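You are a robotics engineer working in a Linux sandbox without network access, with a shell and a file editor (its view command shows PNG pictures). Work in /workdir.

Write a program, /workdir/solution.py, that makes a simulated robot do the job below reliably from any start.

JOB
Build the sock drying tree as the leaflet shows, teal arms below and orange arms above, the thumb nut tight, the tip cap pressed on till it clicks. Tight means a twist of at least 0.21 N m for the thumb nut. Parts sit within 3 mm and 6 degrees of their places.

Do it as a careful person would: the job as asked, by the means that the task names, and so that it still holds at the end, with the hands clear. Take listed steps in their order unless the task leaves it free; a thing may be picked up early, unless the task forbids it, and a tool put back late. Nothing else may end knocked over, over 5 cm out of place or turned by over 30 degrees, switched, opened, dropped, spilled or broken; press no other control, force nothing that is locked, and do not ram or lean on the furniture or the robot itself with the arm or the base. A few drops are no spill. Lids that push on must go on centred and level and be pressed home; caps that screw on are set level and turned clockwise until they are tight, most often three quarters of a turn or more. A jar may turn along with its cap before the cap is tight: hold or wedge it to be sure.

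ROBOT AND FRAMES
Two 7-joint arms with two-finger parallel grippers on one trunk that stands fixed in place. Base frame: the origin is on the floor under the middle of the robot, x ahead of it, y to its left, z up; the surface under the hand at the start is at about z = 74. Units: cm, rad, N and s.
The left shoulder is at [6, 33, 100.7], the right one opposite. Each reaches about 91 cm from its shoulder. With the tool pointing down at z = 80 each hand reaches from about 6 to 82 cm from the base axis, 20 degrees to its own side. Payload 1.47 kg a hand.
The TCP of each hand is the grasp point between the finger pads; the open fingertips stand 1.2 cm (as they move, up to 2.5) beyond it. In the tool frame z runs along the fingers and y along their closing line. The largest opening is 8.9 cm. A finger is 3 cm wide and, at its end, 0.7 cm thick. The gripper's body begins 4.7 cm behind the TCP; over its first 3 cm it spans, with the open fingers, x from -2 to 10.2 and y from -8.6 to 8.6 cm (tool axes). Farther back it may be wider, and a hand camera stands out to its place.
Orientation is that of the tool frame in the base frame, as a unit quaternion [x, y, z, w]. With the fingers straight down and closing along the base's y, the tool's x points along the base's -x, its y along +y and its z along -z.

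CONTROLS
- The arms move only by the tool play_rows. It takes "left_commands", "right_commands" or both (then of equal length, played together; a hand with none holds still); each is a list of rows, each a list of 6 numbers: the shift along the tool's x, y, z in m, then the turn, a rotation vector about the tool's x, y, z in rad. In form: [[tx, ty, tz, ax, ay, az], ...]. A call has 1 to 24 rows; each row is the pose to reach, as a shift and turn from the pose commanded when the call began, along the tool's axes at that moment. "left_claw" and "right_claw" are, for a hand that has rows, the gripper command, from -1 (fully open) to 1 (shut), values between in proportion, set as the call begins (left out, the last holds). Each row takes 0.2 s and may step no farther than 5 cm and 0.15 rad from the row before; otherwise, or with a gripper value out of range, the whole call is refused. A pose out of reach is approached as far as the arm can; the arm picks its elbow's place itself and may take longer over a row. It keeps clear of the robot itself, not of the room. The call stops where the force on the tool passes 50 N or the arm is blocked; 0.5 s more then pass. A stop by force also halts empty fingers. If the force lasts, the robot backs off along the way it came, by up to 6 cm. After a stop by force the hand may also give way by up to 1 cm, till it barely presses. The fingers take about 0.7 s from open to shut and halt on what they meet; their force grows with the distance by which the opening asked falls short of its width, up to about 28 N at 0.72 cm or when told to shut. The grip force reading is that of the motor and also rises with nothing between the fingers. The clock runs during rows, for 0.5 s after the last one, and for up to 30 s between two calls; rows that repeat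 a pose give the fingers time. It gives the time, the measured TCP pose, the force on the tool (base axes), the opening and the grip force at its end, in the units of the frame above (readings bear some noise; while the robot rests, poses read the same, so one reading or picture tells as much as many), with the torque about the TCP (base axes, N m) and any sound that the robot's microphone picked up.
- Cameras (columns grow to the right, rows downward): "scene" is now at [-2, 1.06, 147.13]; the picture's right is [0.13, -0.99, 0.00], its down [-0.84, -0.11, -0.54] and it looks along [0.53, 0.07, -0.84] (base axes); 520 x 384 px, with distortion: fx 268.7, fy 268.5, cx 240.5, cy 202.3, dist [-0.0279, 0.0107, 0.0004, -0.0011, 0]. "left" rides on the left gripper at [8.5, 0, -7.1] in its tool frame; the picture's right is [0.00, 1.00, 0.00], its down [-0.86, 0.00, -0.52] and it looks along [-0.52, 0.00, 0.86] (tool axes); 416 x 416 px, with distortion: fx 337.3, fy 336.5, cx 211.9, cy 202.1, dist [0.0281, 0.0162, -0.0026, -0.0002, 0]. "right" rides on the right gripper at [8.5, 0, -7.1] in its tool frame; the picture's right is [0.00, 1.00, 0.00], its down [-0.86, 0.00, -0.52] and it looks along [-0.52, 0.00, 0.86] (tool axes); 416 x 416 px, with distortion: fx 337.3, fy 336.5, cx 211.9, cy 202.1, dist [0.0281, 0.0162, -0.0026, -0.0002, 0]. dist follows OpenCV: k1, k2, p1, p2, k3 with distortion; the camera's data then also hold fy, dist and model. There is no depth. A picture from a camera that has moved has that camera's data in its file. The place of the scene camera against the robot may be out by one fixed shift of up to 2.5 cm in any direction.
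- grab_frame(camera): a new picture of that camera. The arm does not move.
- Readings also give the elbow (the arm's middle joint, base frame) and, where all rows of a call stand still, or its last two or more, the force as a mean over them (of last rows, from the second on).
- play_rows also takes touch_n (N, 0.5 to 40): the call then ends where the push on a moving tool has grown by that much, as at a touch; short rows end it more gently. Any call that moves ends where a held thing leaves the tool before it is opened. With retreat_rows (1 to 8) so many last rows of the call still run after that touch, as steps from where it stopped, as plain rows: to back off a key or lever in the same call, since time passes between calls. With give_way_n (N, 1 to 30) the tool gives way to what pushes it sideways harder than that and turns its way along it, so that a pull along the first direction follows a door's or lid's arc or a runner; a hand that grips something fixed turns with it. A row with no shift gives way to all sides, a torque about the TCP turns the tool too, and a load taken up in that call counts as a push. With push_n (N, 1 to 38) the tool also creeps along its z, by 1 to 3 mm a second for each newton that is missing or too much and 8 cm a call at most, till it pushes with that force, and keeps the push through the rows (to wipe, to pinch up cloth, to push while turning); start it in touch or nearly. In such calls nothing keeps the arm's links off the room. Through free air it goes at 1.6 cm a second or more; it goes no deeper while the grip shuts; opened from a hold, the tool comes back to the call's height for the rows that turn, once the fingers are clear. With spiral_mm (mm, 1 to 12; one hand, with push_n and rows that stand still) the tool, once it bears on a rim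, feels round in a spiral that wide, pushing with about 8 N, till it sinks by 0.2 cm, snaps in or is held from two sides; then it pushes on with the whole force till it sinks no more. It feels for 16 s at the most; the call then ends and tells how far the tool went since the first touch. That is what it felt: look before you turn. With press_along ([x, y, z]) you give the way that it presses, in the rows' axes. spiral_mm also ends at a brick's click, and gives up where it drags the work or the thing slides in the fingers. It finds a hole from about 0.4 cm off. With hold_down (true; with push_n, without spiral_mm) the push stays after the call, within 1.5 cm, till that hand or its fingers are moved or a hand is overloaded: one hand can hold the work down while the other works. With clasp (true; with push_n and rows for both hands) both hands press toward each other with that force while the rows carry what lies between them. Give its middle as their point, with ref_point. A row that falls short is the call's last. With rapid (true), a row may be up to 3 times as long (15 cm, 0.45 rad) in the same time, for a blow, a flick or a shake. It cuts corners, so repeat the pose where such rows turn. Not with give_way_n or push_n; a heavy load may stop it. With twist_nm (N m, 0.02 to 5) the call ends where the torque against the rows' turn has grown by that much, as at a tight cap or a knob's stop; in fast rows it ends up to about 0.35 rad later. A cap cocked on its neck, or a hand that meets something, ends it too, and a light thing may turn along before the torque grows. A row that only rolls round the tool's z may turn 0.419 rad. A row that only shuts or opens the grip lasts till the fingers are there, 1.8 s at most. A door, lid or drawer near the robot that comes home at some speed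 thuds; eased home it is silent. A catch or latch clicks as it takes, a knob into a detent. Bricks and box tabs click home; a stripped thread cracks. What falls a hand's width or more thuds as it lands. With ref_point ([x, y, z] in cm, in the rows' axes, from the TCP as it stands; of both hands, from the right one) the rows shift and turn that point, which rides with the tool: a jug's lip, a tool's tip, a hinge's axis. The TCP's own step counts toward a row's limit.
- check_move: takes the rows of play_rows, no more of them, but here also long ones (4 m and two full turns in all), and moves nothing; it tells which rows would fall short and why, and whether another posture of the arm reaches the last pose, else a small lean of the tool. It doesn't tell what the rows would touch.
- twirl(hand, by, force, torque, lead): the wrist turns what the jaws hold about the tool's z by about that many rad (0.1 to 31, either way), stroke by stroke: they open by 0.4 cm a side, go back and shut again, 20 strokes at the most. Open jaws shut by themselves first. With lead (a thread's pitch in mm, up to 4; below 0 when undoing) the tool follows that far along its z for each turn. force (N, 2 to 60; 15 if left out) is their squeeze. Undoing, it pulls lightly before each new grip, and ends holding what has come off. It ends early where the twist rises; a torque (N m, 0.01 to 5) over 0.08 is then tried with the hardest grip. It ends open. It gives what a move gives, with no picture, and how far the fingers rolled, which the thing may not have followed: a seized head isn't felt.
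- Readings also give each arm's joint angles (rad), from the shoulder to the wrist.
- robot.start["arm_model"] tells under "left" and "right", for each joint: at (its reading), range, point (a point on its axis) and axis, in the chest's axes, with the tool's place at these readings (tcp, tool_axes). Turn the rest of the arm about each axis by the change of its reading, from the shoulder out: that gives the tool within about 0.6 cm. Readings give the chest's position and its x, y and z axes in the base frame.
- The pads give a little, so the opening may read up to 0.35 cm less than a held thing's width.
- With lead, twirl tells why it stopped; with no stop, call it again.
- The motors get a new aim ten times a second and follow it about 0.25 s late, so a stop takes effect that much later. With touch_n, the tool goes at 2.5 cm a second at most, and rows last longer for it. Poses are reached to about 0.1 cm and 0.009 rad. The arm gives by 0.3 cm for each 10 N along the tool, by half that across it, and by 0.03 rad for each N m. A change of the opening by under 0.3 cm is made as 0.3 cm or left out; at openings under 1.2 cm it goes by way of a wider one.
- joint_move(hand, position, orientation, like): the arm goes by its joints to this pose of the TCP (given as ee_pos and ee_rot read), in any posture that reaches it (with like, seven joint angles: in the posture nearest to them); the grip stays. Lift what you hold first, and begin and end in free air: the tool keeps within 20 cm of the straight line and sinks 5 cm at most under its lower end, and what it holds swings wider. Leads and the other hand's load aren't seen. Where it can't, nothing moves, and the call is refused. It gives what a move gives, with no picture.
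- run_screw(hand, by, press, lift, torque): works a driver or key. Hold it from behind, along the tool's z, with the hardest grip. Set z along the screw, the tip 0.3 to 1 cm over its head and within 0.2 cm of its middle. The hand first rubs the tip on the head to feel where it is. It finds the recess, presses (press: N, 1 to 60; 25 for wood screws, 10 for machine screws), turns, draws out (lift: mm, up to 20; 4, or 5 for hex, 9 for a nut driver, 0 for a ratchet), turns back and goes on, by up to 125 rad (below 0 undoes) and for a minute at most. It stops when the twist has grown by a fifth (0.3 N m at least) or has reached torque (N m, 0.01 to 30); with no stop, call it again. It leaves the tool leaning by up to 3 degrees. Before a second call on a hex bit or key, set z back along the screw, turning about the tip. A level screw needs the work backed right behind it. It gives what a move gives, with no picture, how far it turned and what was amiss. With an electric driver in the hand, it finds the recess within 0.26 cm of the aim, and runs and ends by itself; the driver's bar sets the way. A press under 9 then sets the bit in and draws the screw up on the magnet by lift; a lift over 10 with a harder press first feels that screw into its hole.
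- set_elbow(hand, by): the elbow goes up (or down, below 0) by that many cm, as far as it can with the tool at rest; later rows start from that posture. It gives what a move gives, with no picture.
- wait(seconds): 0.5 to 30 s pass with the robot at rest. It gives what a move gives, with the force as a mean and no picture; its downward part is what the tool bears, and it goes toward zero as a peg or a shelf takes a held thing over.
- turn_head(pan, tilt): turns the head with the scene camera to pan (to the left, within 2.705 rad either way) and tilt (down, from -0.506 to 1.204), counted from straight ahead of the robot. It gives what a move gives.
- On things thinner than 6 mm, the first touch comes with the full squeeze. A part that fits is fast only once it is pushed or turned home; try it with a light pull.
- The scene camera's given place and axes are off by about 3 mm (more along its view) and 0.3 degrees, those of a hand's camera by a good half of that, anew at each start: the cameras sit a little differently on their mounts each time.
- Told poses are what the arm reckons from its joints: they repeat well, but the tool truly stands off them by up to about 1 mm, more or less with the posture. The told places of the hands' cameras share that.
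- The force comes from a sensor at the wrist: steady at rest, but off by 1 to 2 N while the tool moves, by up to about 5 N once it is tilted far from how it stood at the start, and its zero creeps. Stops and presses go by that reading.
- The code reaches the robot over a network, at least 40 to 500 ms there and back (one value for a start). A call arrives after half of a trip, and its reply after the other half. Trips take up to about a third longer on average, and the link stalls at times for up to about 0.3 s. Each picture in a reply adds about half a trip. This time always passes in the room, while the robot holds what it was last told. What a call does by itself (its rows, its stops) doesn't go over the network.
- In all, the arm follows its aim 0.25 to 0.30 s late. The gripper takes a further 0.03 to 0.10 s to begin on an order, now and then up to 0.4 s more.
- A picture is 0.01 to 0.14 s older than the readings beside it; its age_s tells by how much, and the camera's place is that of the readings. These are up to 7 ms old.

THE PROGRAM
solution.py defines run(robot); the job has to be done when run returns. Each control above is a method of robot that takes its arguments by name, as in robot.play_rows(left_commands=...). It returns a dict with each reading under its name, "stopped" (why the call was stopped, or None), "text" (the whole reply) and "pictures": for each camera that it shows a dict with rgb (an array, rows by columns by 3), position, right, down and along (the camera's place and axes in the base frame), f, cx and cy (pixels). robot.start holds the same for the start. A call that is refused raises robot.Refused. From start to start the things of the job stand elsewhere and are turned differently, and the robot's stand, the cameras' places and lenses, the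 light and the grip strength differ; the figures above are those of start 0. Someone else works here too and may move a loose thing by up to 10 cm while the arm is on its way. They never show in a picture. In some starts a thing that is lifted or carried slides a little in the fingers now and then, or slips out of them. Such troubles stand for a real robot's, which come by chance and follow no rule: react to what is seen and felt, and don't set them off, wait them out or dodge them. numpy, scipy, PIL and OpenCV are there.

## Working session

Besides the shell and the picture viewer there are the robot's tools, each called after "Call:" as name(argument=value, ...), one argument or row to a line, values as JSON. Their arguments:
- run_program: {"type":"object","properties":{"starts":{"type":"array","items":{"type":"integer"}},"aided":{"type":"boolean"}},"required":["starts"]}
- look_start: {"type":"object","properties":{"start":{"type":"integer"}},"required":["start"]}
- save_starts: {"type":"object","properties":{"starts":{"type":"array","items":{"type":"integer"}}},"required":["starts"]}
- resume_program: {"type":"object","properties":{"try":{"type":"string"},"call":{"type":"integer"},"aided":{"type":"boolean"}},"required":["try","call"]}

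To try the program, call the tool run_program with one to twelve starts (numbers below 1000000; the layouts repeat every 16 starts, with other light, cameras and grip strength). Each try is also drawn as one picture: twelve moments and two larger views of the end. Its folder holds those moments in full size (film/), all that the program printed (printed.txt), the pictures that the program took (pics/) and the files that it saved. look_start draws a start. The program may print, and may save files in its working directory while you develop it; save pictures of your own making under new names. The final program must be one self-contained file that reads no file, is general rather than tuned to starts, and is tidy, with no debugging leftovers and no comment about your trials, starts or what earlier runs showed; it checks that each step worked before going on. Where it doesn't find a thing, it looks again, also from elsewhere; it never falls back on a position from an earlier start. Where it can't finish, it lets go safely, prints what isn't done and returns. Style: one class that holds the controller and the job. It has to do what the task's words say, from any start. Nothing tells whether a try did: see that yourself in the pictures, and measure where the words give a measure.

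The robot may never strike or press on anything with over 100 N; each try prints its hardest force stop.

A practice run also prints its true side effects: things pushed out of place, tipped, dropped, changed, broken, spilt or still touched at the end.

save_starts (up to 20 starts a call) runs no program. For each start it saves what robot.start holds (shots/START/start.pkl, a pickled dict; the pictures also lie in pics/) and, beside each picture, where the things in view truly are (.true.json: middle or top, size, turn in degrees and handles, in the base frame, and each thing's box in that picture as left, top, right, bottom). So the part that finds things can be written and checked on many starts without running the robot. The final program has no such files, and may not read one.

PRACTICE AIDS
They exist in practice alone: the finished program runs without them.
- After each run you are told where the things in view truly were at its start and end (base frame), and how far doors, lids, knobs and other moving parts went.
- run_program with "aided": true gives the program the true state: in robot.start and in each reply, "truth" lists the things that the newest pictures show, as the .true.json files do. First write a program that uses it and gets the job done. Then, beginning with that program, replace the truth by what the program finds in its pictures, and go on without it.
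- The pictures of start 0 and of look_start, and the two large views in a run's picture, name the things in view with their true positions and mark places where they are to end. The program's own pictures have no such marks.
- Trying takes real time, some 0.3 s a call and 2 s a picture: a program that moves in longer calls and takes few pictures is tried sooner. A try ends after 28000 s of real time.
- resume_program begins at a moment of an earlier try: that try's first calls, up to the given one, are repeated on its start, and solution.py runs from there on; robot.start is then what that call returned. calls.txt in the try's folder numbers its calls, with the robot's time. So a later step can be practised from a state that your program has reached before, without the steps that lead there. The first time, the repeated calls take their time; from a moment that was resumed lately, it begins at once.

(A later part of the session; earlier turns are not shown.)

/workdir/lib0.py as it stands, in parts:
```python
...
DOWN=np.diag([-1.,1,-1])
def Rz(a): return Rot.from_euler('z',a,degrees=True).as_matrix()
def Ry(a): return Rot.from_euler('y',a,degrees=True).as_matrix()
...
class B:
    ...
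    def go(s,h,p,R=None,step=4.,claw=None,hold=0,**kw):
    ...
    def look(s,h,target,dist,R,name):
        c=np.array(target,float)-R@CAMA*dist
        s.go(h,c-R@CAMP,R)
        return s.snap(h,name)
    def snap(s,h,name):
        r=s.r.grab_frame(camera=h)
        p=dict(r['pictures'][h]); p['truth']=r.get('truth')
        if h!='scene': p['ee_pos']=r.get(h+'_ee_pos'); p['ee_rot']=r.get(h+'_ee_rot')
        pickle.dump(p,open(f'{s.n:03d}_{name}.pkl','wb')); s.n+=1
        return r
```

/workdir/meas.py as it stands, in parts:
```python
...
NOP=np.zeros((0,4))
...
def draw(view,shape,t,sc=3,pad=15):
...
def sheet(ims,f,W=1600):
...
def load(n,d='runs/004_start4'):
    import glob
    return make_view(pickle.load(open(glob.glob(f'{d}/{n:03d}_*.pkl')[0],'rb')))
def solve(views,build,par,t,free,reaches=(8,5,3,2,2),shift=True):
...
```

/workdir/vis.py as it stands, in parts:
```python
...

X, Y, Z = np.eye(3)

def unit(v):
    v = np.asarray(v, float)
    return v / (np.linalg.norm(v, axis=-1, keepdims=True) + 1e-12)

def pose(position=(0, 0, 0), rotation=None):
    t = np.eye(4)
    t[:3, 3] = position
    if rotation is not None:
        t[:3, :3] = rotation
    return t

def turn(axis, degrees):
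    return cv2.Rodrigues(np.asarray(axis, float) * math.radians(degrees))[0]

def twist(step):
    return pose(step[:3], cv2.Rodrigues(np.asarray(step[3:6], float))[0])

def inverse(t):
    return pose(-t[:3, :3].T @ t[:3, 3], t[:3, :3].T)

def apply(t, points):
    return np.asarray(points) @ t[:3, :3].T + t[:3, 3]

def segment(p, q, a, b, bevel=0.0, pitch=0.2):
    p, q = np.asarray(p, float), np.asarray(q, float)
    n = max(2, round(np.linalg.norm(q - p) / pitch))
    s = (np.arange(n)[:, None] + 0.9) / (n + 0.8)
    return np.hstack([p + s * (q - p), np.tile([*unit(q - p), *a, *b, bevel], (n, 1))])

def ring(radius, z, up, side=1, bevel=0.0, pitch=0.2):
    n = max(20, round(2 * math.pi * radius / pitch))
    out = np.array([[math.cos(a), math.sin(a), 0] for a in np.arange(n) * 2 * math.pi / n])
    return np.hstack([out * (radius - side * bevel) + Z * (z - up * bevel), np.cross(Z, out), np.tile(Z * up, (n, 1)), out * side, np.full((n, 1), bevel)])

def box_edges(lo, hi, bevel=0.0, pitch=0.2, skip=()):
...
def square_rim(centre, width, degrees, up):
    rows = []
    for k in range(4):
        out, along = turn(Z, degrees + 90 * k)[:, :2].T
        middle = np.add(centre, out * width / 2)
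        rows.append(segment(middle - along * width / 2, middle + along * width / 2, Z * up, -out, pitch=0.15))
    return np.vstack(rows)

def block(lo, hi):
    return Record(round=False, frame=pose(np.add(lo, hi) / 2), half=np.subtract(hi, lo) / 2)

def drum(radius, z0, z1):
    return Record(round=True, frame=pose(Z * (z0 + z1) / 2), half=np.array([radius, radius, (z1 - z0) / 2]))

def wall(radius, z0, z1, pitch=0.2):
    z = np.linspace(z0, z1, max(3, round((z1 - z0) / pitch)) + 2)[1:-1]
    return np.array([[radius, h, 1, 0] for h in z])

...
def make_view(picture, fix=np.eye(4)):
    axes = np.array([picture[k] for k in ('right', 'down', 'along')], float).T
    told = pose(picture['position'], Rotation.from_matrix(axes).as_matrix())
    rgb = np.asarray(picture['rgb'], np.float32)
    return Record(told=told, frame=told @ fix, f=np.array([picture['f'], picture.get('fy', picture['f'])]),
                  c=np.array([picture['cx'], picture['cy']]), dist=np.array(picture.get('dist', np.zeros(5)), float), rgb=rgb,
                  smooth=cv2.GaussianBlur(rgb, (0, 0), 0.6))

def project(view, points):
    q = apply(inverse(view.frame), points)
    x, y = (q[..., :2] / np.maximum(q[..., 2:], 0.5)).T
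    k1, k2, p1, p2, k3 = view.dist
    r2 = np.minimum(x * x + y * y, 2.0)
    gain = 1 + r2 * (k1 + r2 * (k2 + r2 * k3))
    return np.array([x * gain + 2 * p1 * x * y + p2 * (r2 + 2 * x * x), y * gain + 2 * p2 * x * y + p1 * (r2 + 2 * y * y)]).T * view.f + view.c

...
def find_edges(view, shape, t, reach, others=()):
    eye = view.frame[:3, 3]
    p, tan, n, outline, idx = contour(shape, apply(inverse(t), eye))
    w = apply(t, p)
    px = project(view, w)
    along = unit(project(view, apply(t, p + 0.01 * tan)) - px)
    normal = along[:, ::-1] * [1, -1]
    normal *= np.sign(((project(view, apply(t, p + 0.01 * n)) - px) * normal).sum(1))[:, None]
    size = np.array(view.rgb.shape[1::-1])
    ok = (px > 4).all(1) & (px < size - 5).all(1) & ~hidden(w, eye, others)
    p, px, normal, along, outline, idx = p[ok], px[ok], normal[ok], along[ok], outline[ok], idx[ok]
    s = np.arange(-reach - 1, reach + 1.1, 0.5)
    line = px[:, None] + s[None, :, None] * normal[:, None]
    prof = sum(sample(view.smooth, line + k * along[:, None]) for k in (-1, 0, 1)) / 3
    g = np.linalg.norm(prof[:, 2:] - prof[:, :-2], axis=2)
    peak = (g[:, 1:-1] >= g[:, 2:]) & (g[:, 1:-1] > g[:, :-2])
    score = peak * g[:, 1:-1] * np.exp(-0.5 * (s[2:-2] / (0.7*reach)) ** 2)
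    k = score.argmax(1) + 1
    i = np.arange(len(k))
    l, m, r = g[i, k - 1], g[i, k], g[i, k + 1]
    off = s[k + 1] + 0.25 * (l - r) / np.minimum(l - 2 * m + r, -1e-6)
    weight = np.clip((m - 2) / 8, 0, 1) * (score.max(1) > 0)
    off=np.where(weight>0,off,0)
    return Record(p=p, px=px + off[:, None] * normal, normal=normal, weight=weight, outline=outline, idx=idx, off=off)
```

View /workdir/v/a.png

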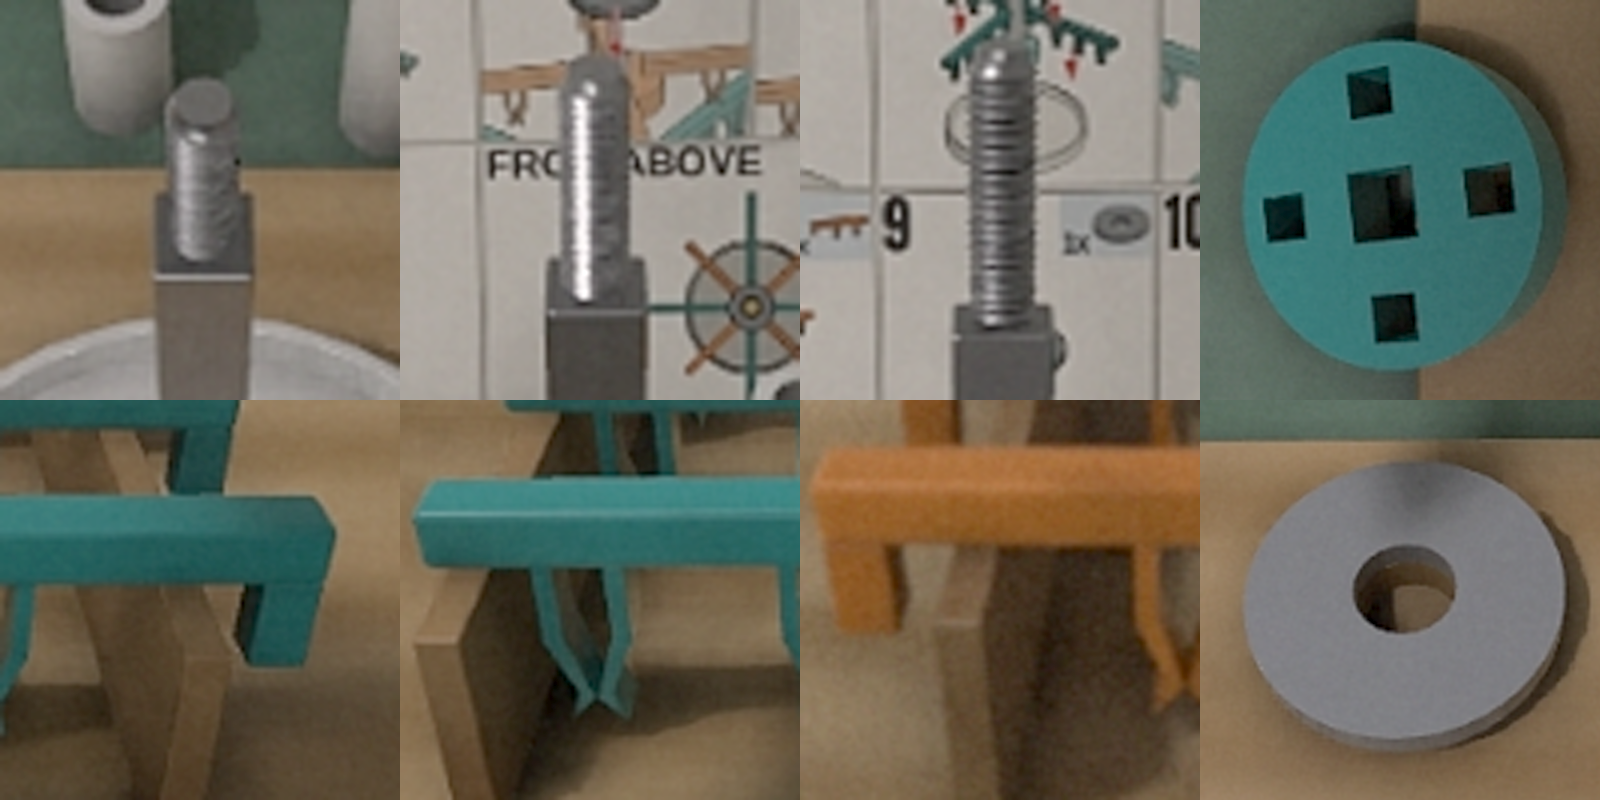

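```bash
cd /workdir && python3 - <<'E'
import re
s=open('vis.py').read()
s=s.replace("    s = np.arange(-reach - 1","    if not len(p):\n        return Record(p=p, px=px, normal=normal, weight=np.zeros(0), outline=outline, idx=idx, off=np.zeros(0))\n    s = np.arange(-reach - 1")
s=s.replace("n = max(2, round(np.linalg.norm(q - p) / pitch))","n = max(2, round(np.linalg.norm(q - p) / pitch)) if pitch>0 else -pitch")
s=s.replace("n = max(20, round(2 * math.pi * radius / pitch))","n = 60")
s=s.replace("max(3, round((z1 - z0) / pitch)) + 2","12")
s=s.replace("pitch=0.15","pitch=-6")
open('vis.py','w').write(s)
E
cat > m2.py <<'E'
from meas import *
def arm(L,bev,pw,pl,px0):
    e=[box_edges([0,-.5,-1],[L,.5,0],bev,pitch=-14),box_edges([px0,-pw/2,-1-pl],[px0+pw,pw/2,-1],0.0,pitch=-6,skip=[(2,1)])]
    return Record(edges=np.vstack(e),profile=NOP,solids=[block([0.03,-.47,-.97],[L-.03,.47,-.03]),block([px0,-pw/2,-1-pl],[px0+pw,pw/2,-1])])
def stand(R,ri,hr,hf,cr,ch,w,hp,sr,hs):
    e=[ring(R,hr,1),ring(ri,hr,1,-1),ring(R,0,-1),ring(cr,ch,1),box_edges([-w/2,-w/2,ch],[w/2,w/2,hp],0,pitch=-20,skip=[(2,-1)]),ring(sr-.1,hs,1)]
    return Record(edges=np.vstack(e),profile=np.vstack([wall(R,0,hr),wall(cr,hf,ch),wall(sr,hp,hs-.2)]),solids=[drum(R,0,hr-.01),drum(cr,hf,ch),block([-w/2,-w/2,ch],[w/2,w/2,hp]),drum(sr,hp,hs-.1)])
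if __name__=='__main__':
  ims=[]
  ims+=solve([load(16),load(17)],hub,[2.8,1.26,.85,2,45],pose([55.7,-36.35,76.3],turn(Z,-149)),[1,2,3],(4,3,2,2))[2]
  ims+=solve([load(8),load(9),load(10)],arm,[12.9,.06,.8,1.3,0.1],pose([37.5,23.3-6.55,78.95],turn(Z,90)),[1,2,3,4],(6,4,3,2,2))[2][:2]
  ims+=solve([load(18),load(19),load(20)],arm,[9.9,.06,.8,1.3,0.1],pose([37.2,-25.4+4.95,79.55],turn(Z,-90)),[1,2,3,4],(6,4,3,2,2))[2][:2]
  ims+=solve([load(8,'runs/003_start4'),load(9,'runs/003_start4'),load(3),load(2)],tube,[1.4,.9,7.5],pose([66.4,-7.2,77.45]),[1])[2][1:]
  sheet(ims,'v/a.png')
  from geo import ray
  def tri(obs):
    A=0;b=0
    for n,u,v in obs:
        import glob
        p=pickle.load(open(glob.glob(f'runs/004_start4/{n:03d}_*.pkl')[0],'rb')); d=ray(p,415-u,415-v); M=np.eye(3)-np.outer(d,d); A=A+M; b=b+M@p['position']
    return np.linalg.solve(A,b)
  print('shoulder front',tri([(2,166+204/5,180+277/5),(3,166+197/5,135+312/5),(4,166+202/5,22+338/5)]))
  print('top',tri([(2,166+201/5,180+103/5),(3,166+195/5,135+70/5),(4,166+202/5,22+48/5)]))
  print('rim front',tri([(2,(1143-916)/1.1,445/1.1),(4,228/1.1,(884-458)/1.1),(5,(685-458)/1.1,(812-458)/1.1)]))
  print('rim back',tri([(2,(1143-916)/1.1,268/1.1),(4,228/1.1,(716-458)/1.1),(5,(685-458)/1.1,(624-458)/1.1)]))
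  print('collar front',tri([(2,(1143-916)/1.1,355/1.1),(4,228/1.1,(792-458)/1.1),(5,(685-458)/1.1,(708-458)/1.1)]))
E
python3 m2.py
```

```text
par [ 2.8    1.199  0.79   1.932 45.   ] pos [ 55.67 -36.36  76.53] z [-0.003 -0.002  1.   ] yaw -149.7 mad 0.088 sh 0.293
par [12.9    0.157  0.782  1.373 -0.033] pos [37.5  16.68 78.99] z [-0.078  0.     0.997] yaw 89.9 mad 0.131 sh 0.202
par [9.9   0.158 0.715 1.278 0.099] pos [ 37.27 -20.54  79.38] z [ 0.096 -0.003  0.995] yaw -90.5 mad 0.208 sh 0.134
par [1.4   0.907 7.5  ] pos [66.23 -7.28 77.63] z [0.001 0.005 1.   ] yaw 49.6 mad 0.08 sh 0.234Traceback (most recent call last):
  File "/workdir/m2.py", line 13, in <module>
    ims+=solve([load(8,'runs/003_start4'),load(9,'runs/003_start4'),load(3),load(2)],tube,[1.4,.9,7.5],pose([66.4,-7.2,77.45]),[1])[2][1:]
         ~~~~~^^^^^^^^^^^^^^^^^^^^^^^^^^^^^^^^^^^^^^^^^^^^^^^^^^^^^^^^^^^^^^^^^^^^^^^^^^^^^^^^^^^^^^^^^^^^^^^^^^^^^^^^^^^^^^^^^^^^^
  File "/workdir/meas.py", line 54, in solve
    return par,t,[draw(v,build(*par),t) for v in views]
                  ~~~~^^^^^^^^^^^^^^^^^
  File "/workdir/meas.py", line 16, in draw
    im=cv2.resize(im,None,fx=sc,fy=sc,interpolation=cv2.INTER_CUBIC)
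cv2.error: OpenCV(4.12.0) /io/opencv/modules/imgproc/src/resize.cpp:4208: error: (-215:Assertion failed) !ssize.empty() in function 'resize'
```

View /workdir/v/a.png

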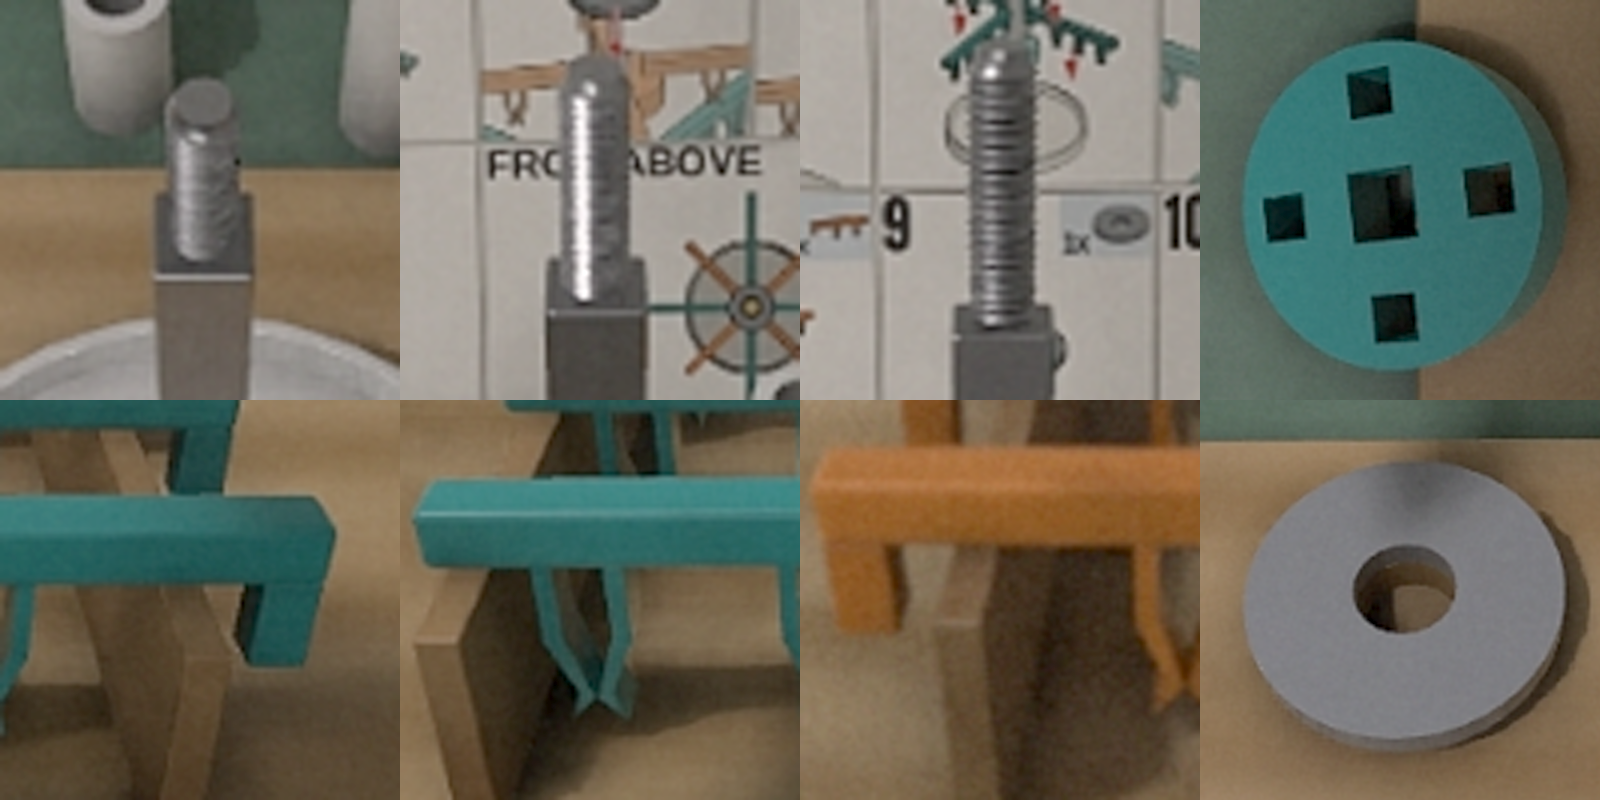

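```bash
cd /workdir && sed -i 's/    im=cv2.resize(im,None,fx=sc/    if not im.size: return np.zeros((5,5,3),np.uint8)\n    im=cv2.resize(im,None,fx=sc/' meas.py && sed -i 's/\[2.8,1.26,.85,2,45\],pose(\[55.7,-36.35,76.3\]/[2.9,1.26,.85,2,45],pose([55.8,-36.35,76.0]/' m2.py && python3 m2.py
```

```text
par [ 2.9    1.242  0.818  2.001 45.   ] pos [ 55.67 -36.37  76.09] z [-0.001 -0.001  1.   ] yaw -149.7 mad 0.084 sh 0.149
par [12.9    0.157  0.782  1.373 -0.033] pos [37.5  16.68 78.99] z [-0.078  0.     0.997] yaw 89.9 mad 0.131 sh 0.202
par [9.9   0.158 0.715 1.278 0.099] pos [ 37.27 -20.54  79.38] z [ 0.096 -0.003  0.995] yaw -90.5 mad 0.208 sh 0.134
par [1.4   0.907 7.5  ] pos [66.23 -7.28 77.63] z [0.001 0.005 1.   ] yaw 49.6 mad 0.08 sh 0.234
shoulder front [49.39889099 -1.93590097 96.51757786]
top [49.94175004 -1.9153508  99.31835007]
rim front [41.65605157 -1.94917411 77.3111386 ]
rim back [58.16045266 -2.10103094 77.37155801]
collar front [49.00079795 -2.01782866 77.29776429]
```

```bash
cd /workdir && cat > m3.py <<'E'
from m2 import *
vs=[load(i) for i in (0,2,3,4,5,14)]
par,t,ims=solve(vs,stand,[8.25,7.8,2.3,1,1.4,2.8,1.2,21.5,.4,24.4],pose([49.95,-1.95,75.0]),list(range(10)),(6,5,4,3,2,2,2))
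a=cv2.imread('v/a.png')
sheet([cv2.resize(i,None,fx=.7,fy=.7,interpolation=cv2.INTER_AREA) for i in ims[1:5]]+[a[:a.shape[0]*2//3]],'v/b.png',2000)
E
python3 m3.py
```

```text
par [  10.107    9.918    1.238 -105.277    1.981    2.727 -407.96   -28.611
    0.422   24.234] pos [50.03 -1.89 75.19] z [-0.008  0.     1.   ] yaw 35.6 mad 0.258 sh 0.249
```

View /workdir/v/b.png

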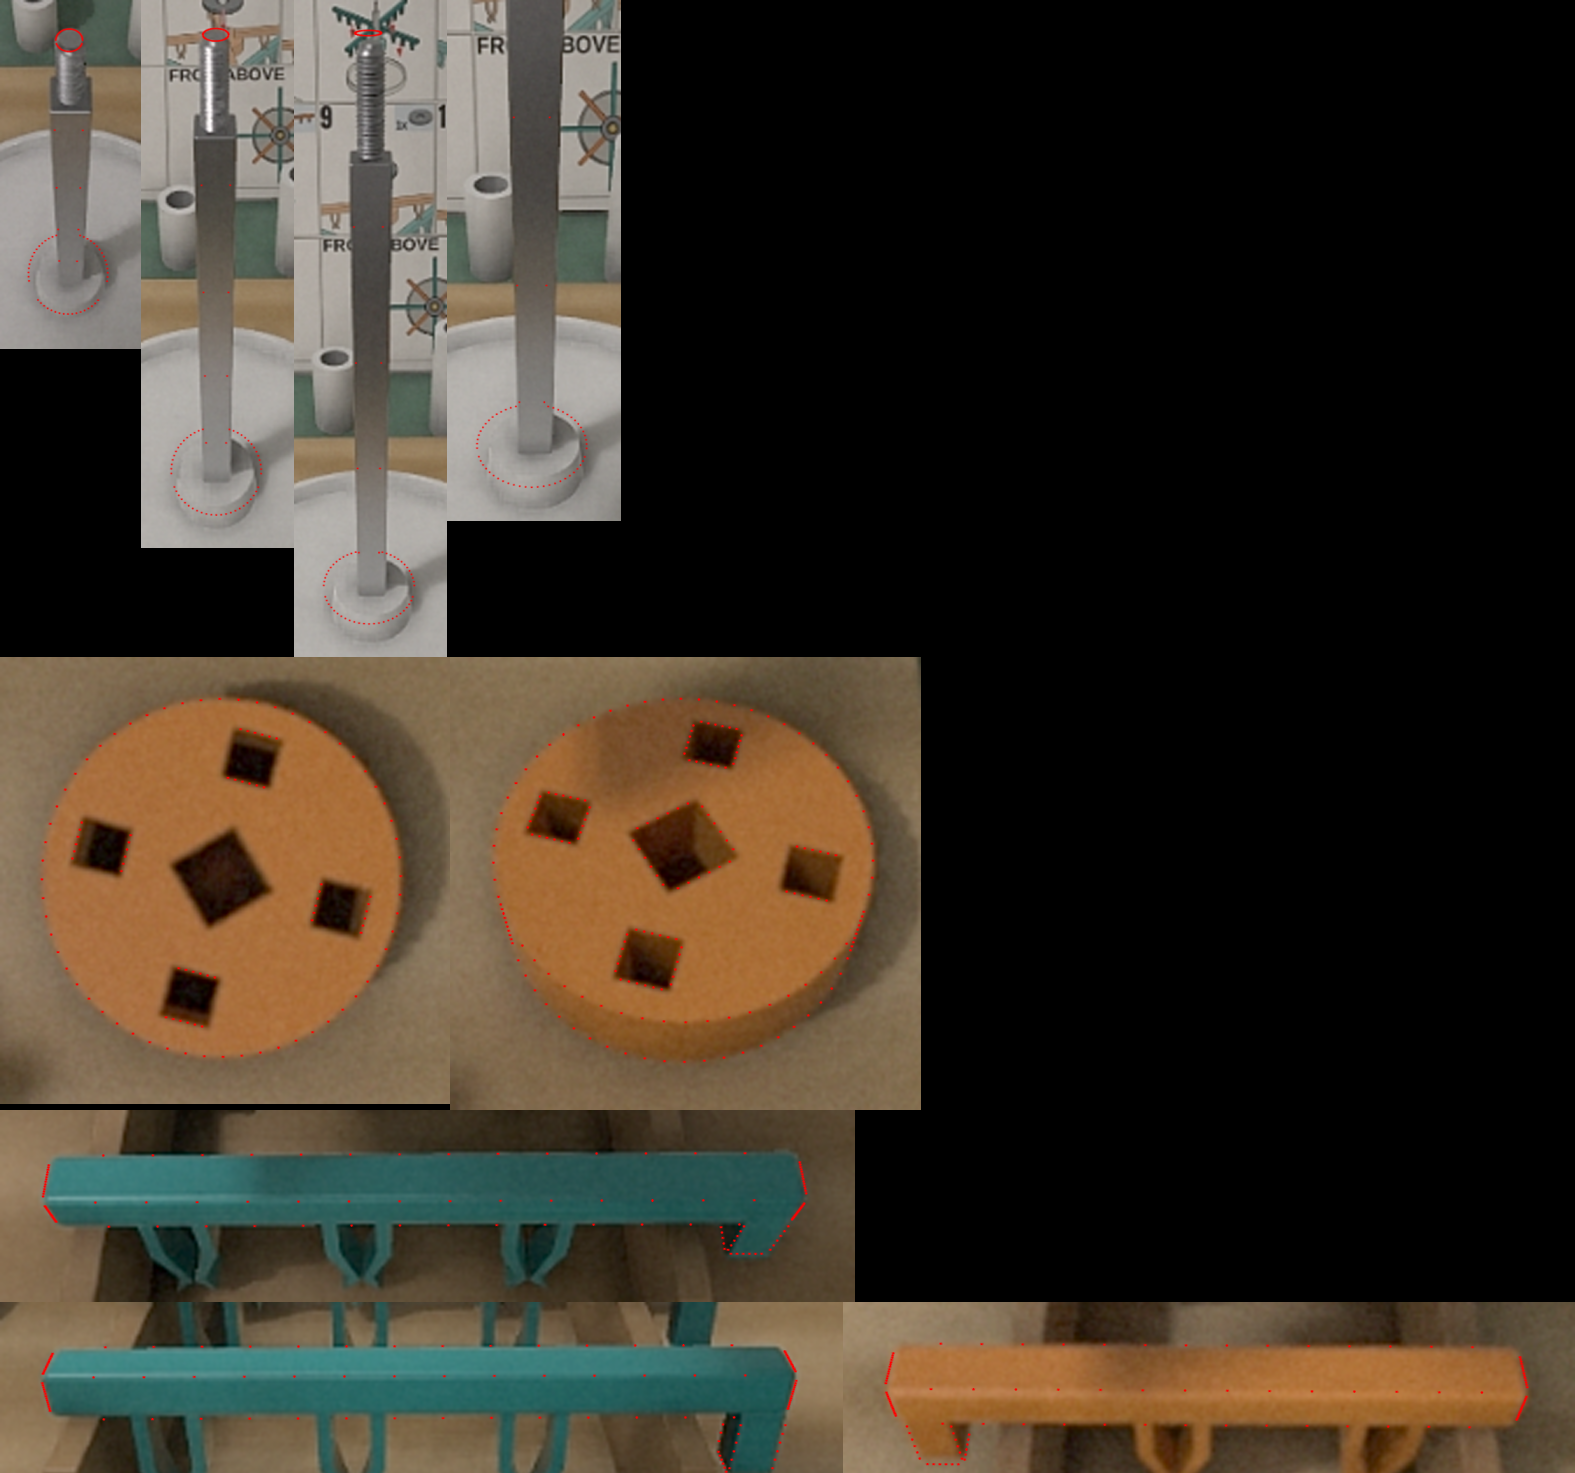

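```bash
cd /workdir && cat > ba.py <<'E'
from meas import *
def arm(L,bev,pw,pl,px0,bh,bw):
    e=[box_edges([0,-bw/2,-bh],[L,bw/2,0],bev,pitch=-10),box_edges([px0,-pw/2,-bh-pl],[px0+pw,pw/2,-bh],0.0,pitch=-6,skip=[(2,1)])]
    return Record(edges=np.vstack(e),profile=NOP,solids=[block([0.04,-bw/2+.04,-bh+.04],[L-.04,bw/2-.04,-.04]),block([px0,-pw/2,-bh-pl],[px0+pw,pw/2,-bh])])
def stand(R,ri,hr,hf,cr,ch,w,hp,sr,hs,R0,tr):
    e=[ring(R,hr,1),ring(ri,hr,1,-1),ring(R0,0,-1),ring(cr,ch,1),box_edges([-w/2,-w/2,ch],[w/2,w/2,hp],0,pitch=-20,skip=[(2,-1)]),ring(tr,hs,1)]
    return Record(edges=np.vstack(e),profile=np.vstack([wall(cr,hf,ch),wall(sr,hp,hs-.3)]),solids=[drum(R0-.02,0,hf),drum(cr,hf,ch),block([-w/2,-w/2,ch],[w/2,w/2,hp]),drum(tr,hp,hs-.1)])
FING=[block([-1.6,s*4.4-(s<0)*2.5,-4],[1.6,s*4.4+(s>0)*2.5,1.4]) for s in(-1,1)]
TC=pose([8.5,0,-7.0],np.array([[0,1,0],[-.855,0,-.518],[-.518,0,.855]]).T)
def fingers(v): return [Record(round=False,half=f.half,frame=v.told@inverse(TC)@f.frame) for f in FING]
def ba(objs,reaches=(6,4,3,2,2,1.5,1.5),fix=np.zeros(7),vs=0.02):
    # obj: Record(views,build,par,free,t,sig)
    views=[]
    for o in objs:
        o.par=np.array(o.par,float)
        for v in o.views:
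            if not any(v is w for w in views): views.append(v); v.sh=np.zeros(3); v.f0=v.f.copy()
    fix=fix.copy()
    def setv(fx,sh):
        for v,d in zip(views,sh): v.frame=pose(d)@v.told@twist(fx[:6]); v.f=v.f0*(1+fx[6])
    sh=np.zeros((len(views),3))
    for it,reach in enumerate(reaches):
        setv(fix,sh)
        for o in objs:
            o.sp=o.build(*o.par); o.ms=[find_edges(v,o.sp,o.t,reach,fingers(v)) for v in o.views]; o.fr=o.free if it>0 else []
            o.D=[]
            for j in o.fr:
                pp=o.par.copy(); pp[j]+=1e-3; s=o.build(*pp); Ds=[]
                for m in o.ms:
                    d=np.zeros_like(m.p); e=m.idx<len(s.edges); de=(s.edges-o.sp.edges)[m.idx[e]]; E=o.sp.edges[m.idx[e]]
                    d[e]=de[:,:3]+de[:,12:]*unit(m.p[e]-E[:,:3])
                    if (~e).any():
                        dp=(s.profile-o.sp.profile)[m.idx[~e]-len(s.edges)]; d[~e]=unit(m.p[~e]*[1,1,0])*dp[:,:1]+Z*dp[:,1:2]
                    Ds.append(d/1e-3)
                o.D.append(Ds)
        n0=7+3*len(views)
        def res(x,split=False):
            fx=fix+x[:7]; s=sh+x[7:n0].reshape(-1,3); setv(fx,s); pri=[fx/[.2,.2,.2,.004,.004,.004,.005]*.3,s.ravel()/vs*.3]; out=[]; k=n0
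            for o in objs:
                tt=o.t@twist(x[k:k+6]); dp=x[k+6:k+6+len(o.fr)]; pri+=[x[k:k+6]*np.array(o.sig),dp*3]; k+=6+len(o.fr)
                r=[]
                for i,(v,m) in enumerate(zip(o.views,o.ms)):
                    p=m.p+sum(a*D[i] for a,D in zip(dp,o.D))
                    r.append(((project(v,apply(tt,p))-m.px)*m.normal).sum(1)*m.weight)
                out.append(np.concatenate(r))
            if split: return out
            r=np.concatenate(out); c=reach/6
            return np.concatenate(pri+[np.sign(r)*c*np.sqrt(np.log1p((r/c)**2))])
        x=least_squares(res,np.zeros(n0+sum(6+len(o.fr) for o in objs)),max_nfev=8,x_scale='jac').x
        rr=res(x,True); fix+=x[:7]; sh+=x[7:n0].reshape(-1,3); k=n0
        for o in objs:
            o.t=o.t@twist(x[k:k+6]); o.par[o.fr]+=x[k+6:k+6+len(o.fr)]; k+=6+len(o.fr)
    np.set_printoptions(suppress=True,linewidth=200)
    print('fix',fix.round(4),'sh',sh.std(0).round(3))
    for o,r in zip(objs,rr):
        t=o.t; print(o.build.__name__,o.par.round(3),'pos',t[:3,3].round(2),'z',t[:3,2].round(3),'yaw',round(math.degrees(math.atan2(t[1,0],t[0,0])),1),'mad',np.median(abs(r[r!=0])).round(3))
    return fix
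if __name__=='__main__':
    V={i:load(i) for i in range(16)}; W={i:load(i,'runs/003_start4') for i in(8,9)}
    F=[1,1,1,1,1,1]; S=[1,1,1,1e4,1e4,1]
    objs=[Record(views=[V[i] for i in(0,2,3,4,5,12,13,14,15)],build=stand,par=[8.25,7.8,2.1,1,1.6,2.1,1.2,21.35,.4,24.15,8.2,.3],free=list(range(12)),t=pose([49.95,-1.95,75.2]),sig=S),
      Record(views=[V[6],V[7]],build=hub,par=[2.9,1.26,.85,2,0,1.6],free=[1,2,3,5],t=pose([47.3,37.42,75.5],turn(X,-24)@turn(Z,6)),sig=F),
      Record(views=[V[i] for i in(8,9,10)],build=arm,par=[12.9,.1,.8,1.3,0.05,.9,1],free=[0,1,2,3,4,5,6],t=pose([37.5,16.7,79.0],turn(Z,90)),sig=S),
      Record(views=[V[11],V[8]],build=tube,par=[2.8,.9,.6],free=[1,2],t=pose([59.5,22.6,76.0]),sig=S),
      Record(views=[V[14],V[15],V[12],V[13]],build=tube,par=[1.5,.4,1.3],free=[0,1,2],t=pose([35.25,-3.6,75.8]),sig=S),
      Record(views=[W[9],V[3],V[2],V[4]],build=tube,par=[1.4,.9,7.5],free=[0,1,2],t=pose([66.3,-7.25,77.6]),sig=S)]
    ba(objs)
    o=objs[0]; ims=[draw(v,o.sp,o.t,2) for v in o.views[1:4]]; o=objs[2]; ims+=[draw(o.views[1],o.sp,o.t,3)]; o=objs[4]; ims+=[draw(o.views[0],o.sp,o.t,3)]
    sheet(ims,'v/a.png')
E
time python3 ba.py
```

```text
fix [-0.0284 -0.0709 -0.2914 -0.0034  0.0033 -0.      0.0012] sh [0.028 0.017 0.024]
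stand [ 8.414  8.026  2.124  1.007  1.769  1.985  1.169 21.328  0.376 24.168  8.363  0.288] pos [49.85 -1.87 75.35] z [-0.  0.  1.] yaw 0.4 mad 0.173
hub [2.9   1.267 0.845 2.002 0.    1.597] pos [47.16 37.45 75.77] z [-0.002  0.414  0.91 ] yaw 6.3 mad 0.056
arm [12.741  0.097  0.751  1.382 -0.006  0.858  0.985] pos [37.31 16.8  79.29] z [-0.  0.  1.] yaw 90.0 mad 0.085
tube [2.8   0.903 0.597] pos [59.37 22.61 76.24] z [-0.  0.  1.] yaw 35.0 mad 0.064
tube [1.494 0.425 1.375] pos [35.23 -3.55 75.83] z [0. 0. 1.] yaw 13.4 mad 0.092
tube [1.379 0.893 7.43 ] pos [66.22 -7.16 77.81] z [0. 0. 1.] yaw 25.4 mad 0.077
real	0m17.707s
user	0m26.758s
sys	0m0.246s
```

View /workdir/v/a.png

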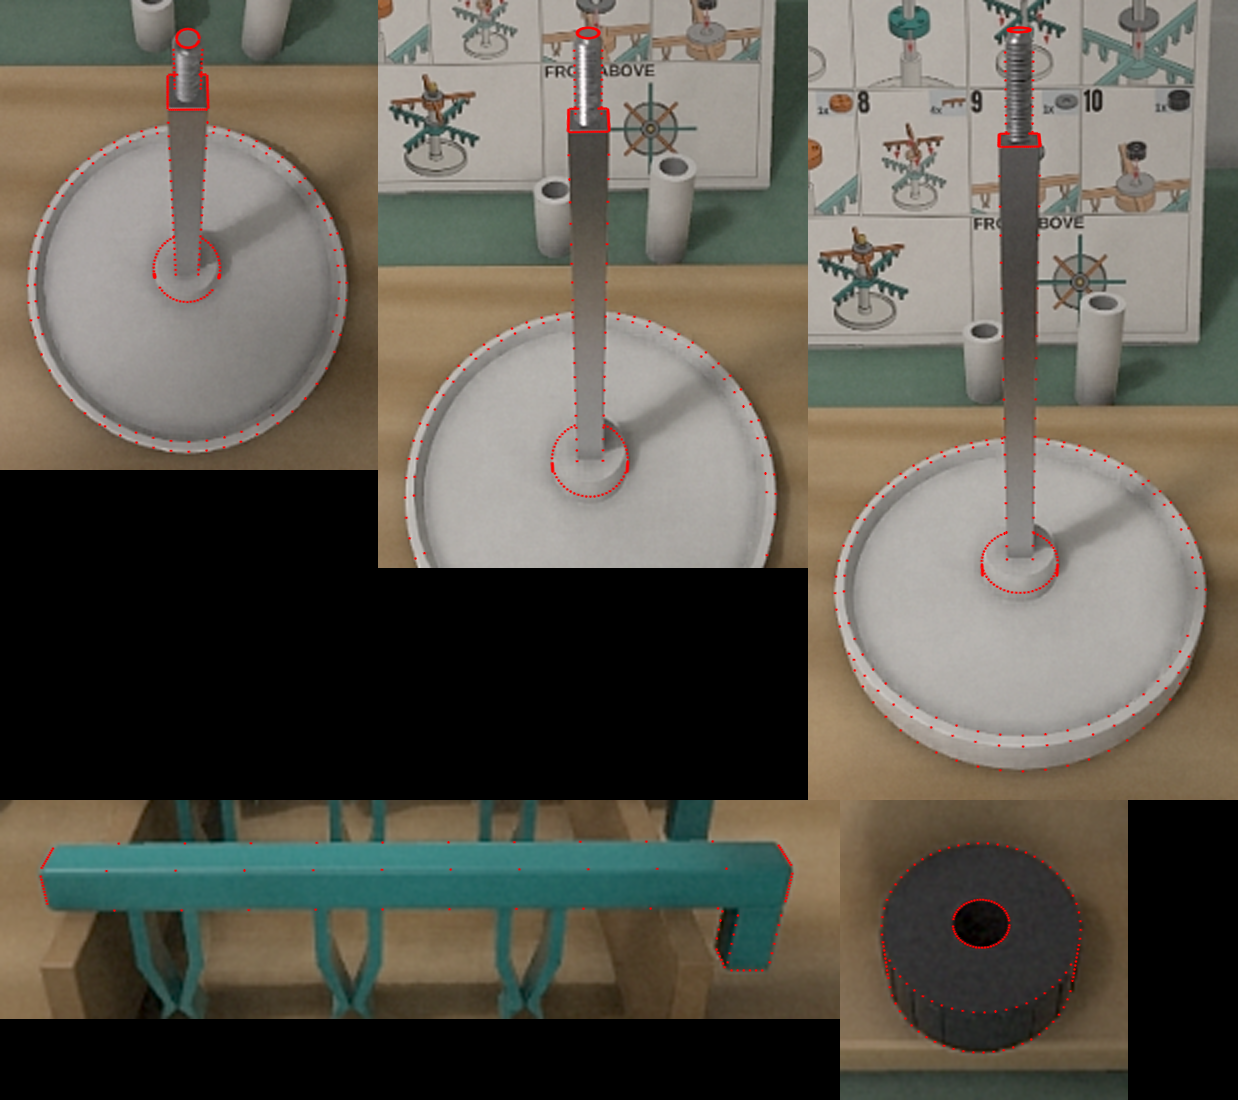

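```bash
cd /workdir && python3 - <<'E'
s=open('vis.py').read()
s=s.replace("smooth=cv2.GaussianBlur(rgb, (0, 0), 0.6))","smooth=cv2.GaussianBlur((rgb/255)**GAMMA, (0, 0), 0.6))")
s=s.replace("X, Y, Z = np.eye(3)","X, Y, Z = np.eye(3)\nimport os\nGAMMA=float(os.environ.get('G',2.2))")
s=s.replace("""    score = peak * g[:, 1:-1] *""","""    coded = 255*np.maximum(prof,1e-5)**(1/GAMMA)
    gc = np.linalg.norm(coded[:, 2:] - coded[:, :-2], axis=2)
    score = peak * gc[:, 1:-1] *""")
s=s.replace("weight = np.clip((m - 2) / 8, 0, 1)","weight = np.clip((gc[i,k] - 2) / 8, 0, 1)").replace("r, -1e-6)","r, -1e-9)")
open('vis.py','w').write(s)
E
for g in 1.5 2.2; do G=$g python3 ba.py; done
```

```text
fix [-0.0188 -0.07   -0.2925 -0.0033  0.0034 -0.0001  0.0009] sh [0.028 0.016 0.024]
stand [ 8.411  8.028  2.104  1.01   1.768  1.971  1.174 21.321  0.378 24.15   8.372  0.288] pos [49.84 -1.85 75.37] z [-0.  0.  1.] yaw 0.4 mad 0.172
hub [2.9   1.277 0.854 2.003 0.    1.61 ] pos [47.16 37.46 75.76] z [-0.002  0.414  0.91 ] yaw 6.3 mad 0.06
arm [12.748  0.086  0.753  1.384 -0.005  0.855  0.973] pos [37.31 16.81 79.29] z [-0. -0.  1.] yaw 90.0 mad 0.102
tube [2.8   0.908 0.598] pos [59.36 22.62 76.24] z [-0.  0.  1.] yaw 37.6 mad 0.071
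tube [1.497 0.43  1.379] pos [35.23 -3.54 75.83] z [-0.  0.  1.] yaw 12.7 mad 0.095
tube [1.378 0.896 7.427] pos [66.22 -7.15 77.81] z [-0.  0.  1.] yaw 24.6 mad 0.068
fix [-0.0165 -0.0643 -0.2953 -0.0032  0.0034 -0.0002  0.0005] sh [0.027 0.016 0.024]
stand [ 8.41   8.034  2.073  1.009  1.767  1.952  1.18  21.312  0.379 24.13   8.381  0.289] pos [49.84 -1.85 75.4 ] z [-0.  0.  1.] yaw 0.5 mad 0.184
hub [2.9   1.287 0.865 2.004 0.    1.624] pos [47.16 37.46 75.75] z [-0.002  0.415  0.91 ] yaw 6.3 mad 0.069
arm [12.754  0.061  0.757  1.387 -0.007  0.847  0.956] pos [37.31 16.81 79.29] z [-0. -0.  1.] yaw 90.0 mad 0.112
tube [2.8   0.914 0.599] pos [59.37 22.62 76.25] z [-0.  0.  1.] yaw 40.9 mad 0.063
tube [1.5   0.434 1.386] pos [35.23 -3.54 75.83] z [-0. -0.  1.] yaw 11.7 mad 0.101
tube [1.377 0.901 7.427] pos [66.23 -7.15 77.81] z [-0.  0.  1.] yaw 24.4 mad 0.06
```

```bash
cd /workdir && sed -i "s/os.environ.get('G',2.2)/os.environ.get('G',1.0)/" vis.py
cat lib0.py > solution.py; cat >> solution.py <<'E'
def run(robot):
    b=B(robot); np.set_printoptions(suppress=True,precision=3,linewidth=200)
    def rep(tag,h='left'):
        l=b.last; Rm=Rot.from_quat(l[h+'_ee_rot']).as_matrix()
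        print(tag,l['t'],'err',np.array(l[h+'_ee_pos'])-b.P[h],'rot',Rot.from_matrix(Rm@b.R[h].T).as_rotvec(),'F',l[h+'_contact_force'],'T',l[h+'_wrist_torque'],l['stopped'])
    b.go('left',[40,12,90],DOWN); rep('go')
    b.last=robot.wait(seconds=1); rep('wait'); print([k for k in b.last if 'mean' in k],b.last['text'][-200:])
    b.last=robot.wait(seconds=2); rep('wait')
    for d in [[.02,0,0]]*3+[[.05,0,0]]*2+[[-.05,0,0]]*4+[[0,.05,0]]*3+[[0,-.05,0]]*3+[[0,0,-.05]]*3:
        b.go('left',b.P['left']+d); rep(str(d))
    b.go('left',[38.5,10,80],DOWN,claw=1,hold=2); rep('down'); print(b.last['left_finger_gap'],b.last['left_finger_force'])
    b.go('left',[38.5,10,76],step=.5,touch_n=3); rep('touch'); print(b.last['text'])
    b.last=robot.wait(seconds=1); rep('wait')
    for d in [0,0,-.05,-.05,-.05,.1,.1,.1]:
        b.go('left',b.P['left']+[0,0,d],hold=2); rep(str(d)); print(b.last['left_ee_pos'])
    b.go('left',[38.5,10,105],claw=-1)
    r=robot.check_move(left_commands=[[0,0,0,0,0,-1.5],[0,0,0,0,0,-3]]); print(r)
    r=robot.check_move(left_commands=[[0,0,0,0,0,3],[0,0,0,0,0,5]]); print(r)
    r=robot.check_move(left_commands=[[-.7,0,0,0,0,0]]); print(r)
    b.go('left',[35,15,100],DOWN)
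    R=Rz(90)@Ry(-55)@DOWN
    b.go('right',[36,-22,108],Rz(-90)@Ry(30)@DOWN)
    b.go('right',[36,-22,108],DOWN)
    b.go('right',[36,-18,108],Rz(60)@Ry(-50)@DOWN)
    b.look('right',[33,15,105],32,Rz(70)@Ry(-55)@DOWN,'hand'); print(b.last['text'])
    b.go('left',[35,15,100],Rz(-110)@DOWN); b.snap('right','hand'); print(b.last['left_ee_pos'],b.last['left_ee_rot'])
    for c in (0.4,):
        b.go('left',[35,15,100],claw=c,hold=4); b.snap('right','hand'); print(b.last['left_finger_gap'],b.last['left_finger_force'])
    b.go('left',[35,15,100],Rz(-20)@DOWN); b.snap('right','hand'); print(b.last['left_ee_pos'],b.last['left_ee_rot'])
E
```

```text
(no output)
```

Call:
run_program(
  starts=[4],
)

```text
start 4: the program ran to its end; ended at 79 s after 48 calls; force stops 0; side effects: none; picture: runs/005_start4/film.png
truly, at the start (base frame, cm): long spacer middle [66.2, -7.1, 77.7], turned -31.0 degrees; teal hub middle [47.1, 37.5, 75.9], turned -82.0 degrees; teal clip arm middle [37.3, 23.3, 77.5], turned 90.0 degrees; teal clip arm middle [41.8, 23.3, 77.5], turned 90.0 degrees; teal clip arm middle [46.3, 23.3, 77.5], turned 90.0 degrees; teal clip arm middle [50.8, 23.3, 77.5], turned 90.0 degrees; lock disc middle [59.3, 22.7, 76.3], turned -90.0 degrees; short spacer middle [66.9, 0.4, 76.5], turned -127.0 degrees; orange hub middle [55.8, -36.2, 76.0], turned -149.0 degrees; orange clip arm middle [37.3, -25.3, 77.5], turned -90.0 degrees; orange clip arm middle [41.8, -25.3, 77.5], turned -90.0 degrees; orange clip arm middle [46.3, -25.3, 77.5], turned -90.0 degrees; orange clip arm middle [50.8, -25.3, 77.5], turned -90.0 degrees; lock disc middle [59.3, -26.3, 76.3], turned -90.0 degrees; thumb nut middle [35.2, -3.5, 75.9],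 turned -6.0 degrees; yellow tip cap middle [35.0, 5.0, 76.2], turned 171.0 degrees
truly, at the end (base frame, cm): long spacer middle [66.2, -7.1, 77.7], turned -31.0 degrees; teal hub middle [47.1, 37.5, 75.9], turned -82.0 degrees; teal clip arm middle [37.3, 23.3, 77.5], turned 90.0 degrees; teal clip arm middle [41.8, 23.3, 77.5], turned 90.0 degrees; teal clip arm middle [46.3, 23.3, 77.5], turned 90.0 degrees; teal clip arm middle [50.8, 23.3, 77.5], turned 90.0 degrees; lock disc middle [59.3, 22.7, 76.3], turned -90.0 degrees; short spacer middle [66.9, 0.4, 76.5], turned -127.0 degrees; orange clip arm middle [37.3, -25.3, 77.5], turned -90.0 degrees; thumb nut middle [35.2, -3.5, 75.9], turned -6.0 degrees; yellow tip cap middle [35.0, 5.0, 76.2], turned 171.0 degrees; weighted tree foot middle [49.8, -1.8, 87.4], turned -90.0 degrees; sock tree work board middle [48.8, -1.8, 76.2], turned -90.0 degrees
T [-0.1, 0.03, 0.0] None
[38.57, 9.99, 77.63]
-0.05 38.9 err [ 0.02 -0.01  0.05] rot [0. 0. 0.] F [0.3, 0.7, 0.1] T [-0.1, 0.05, 0.0] None
[38.57, 9.99, 77.63]
-0.05 40.4 err [ 0.02 -0.01  0.1 ] rot [0. 0. 0.] F [-0.6, 1.3, 2.7] T [-0.08, 0.04, 0.01] None
[38.57, 9.99, 77.63]
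-0.05 42.0 err [ 0.02 -0.01  0.15] rot [0. 0. 0.] F [-0.6, 1.4, 2.8] T [-0.09, 0.04, 0.01] None
[38.57, 9.99, 77.63]
0.1 43.6 err [ 0.02 -0.01  0.05] rot [0. 0. 0.] F [-0.6, 1.3, 2.7] T [-0.08, 0.04, 0.0] None
[38.57, 9.99, 77.63]
0.1 45.2 err [ 0.01 -0.01 -0.05] rot [0. 0. 0.] F [0.3, 0.6, 0.1] T [-0.1, 0.02, 0.0] None
[38.56, 9.99, 77.63]
0.1 46.7 err [ 0.01  0.   -0.01] rot [0. 0. 0.] F [0.0, 0.5, -0.1] T [-0.07, 0.0, 0.0] None
[38.56, 10.0, 77.77]
{'stopped': None, 'text': 'every row is in reach', 'every row is in reach': '', 'pictures': {}}
{'stopped': None, 'text': 'left hand would fall short: row 1, 2 (row 1: joint 1, 7 at its end (1 is at the shoulder); short by 0.1 cm and 1.292 rad; another posture of the arm reaches the last pose)', 'left hand would fall short': 'row 1, 2 (row 1: joint 1, 7 at its end (1 is at the shoulder); short by 0.1 cm and 1.292 rad; another posture of the arm reaches the last pose)', 'pictures': {}}
{'stopped': None, 'text': 'left hand would fall short: row 1 (row 1: the arm is stretched; short by 41.0 cm and 0.0 rad; no clear posture reaches the last pose from here)', 'left hand would fall short': 'row 1 (row 1: the arm is stretched; short by 41.0 cm and 0.0 rad; no clear posture reaches the last pose from here)', 'pictures': {}}
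t: 64.7
left_ee_pos: [35.0, 14.87, 99.98]
left_ee_rot: [-0.001, 1.0, 0.0, 0.0]
left_contact_force: [-0.2, 0.4, 0.2]
left_wrist_torque: [-0.05, -0.03, -0.01]
left_finger_gap: 8.89
left_finger_force: 0.1
left_joint angles: [0.703, -0.461, -0.124, 2.382, -0.059, 1.218, -2.527]
left_elbow: [0.01, 38.89, 129.31]
right_ee_pos: [25.65, -5.02, 110.07]
right_ee_rot: [-0.509, 0.727, 0.263, 0.379]
right_contact_force: [1.9, 1.8, 1.3]
right_wrist_torque: [-0.31, 0.2, 0.13]
right_finger_gap: 8.89
right_finger_force: 0.1
right_joint angles: [1.707, -1.494, -0.679, 2.831, -1.018, 0.827, -2.744]
right_elbow: [13.18, -61.19, 106.99]
right joints allow a turn about the tool's z of: [6.283, -0.349]
chest position: [0.01, 0.0, 100.71]
chest axes: [[1.0, 0.0, 0.0], [0.0, 1.0, 0.0001], [0.0, -0.0001, 1.0]]
head pan, tilt: [0.058, 0.948]
[35.02, 14.98, 100.01] [0.791, 0.612, -0.001, -0.002]
2.68 0.0
[34.99, 14.97, 99.97] [0.125, 0.992, 0.0, 0.001]
```

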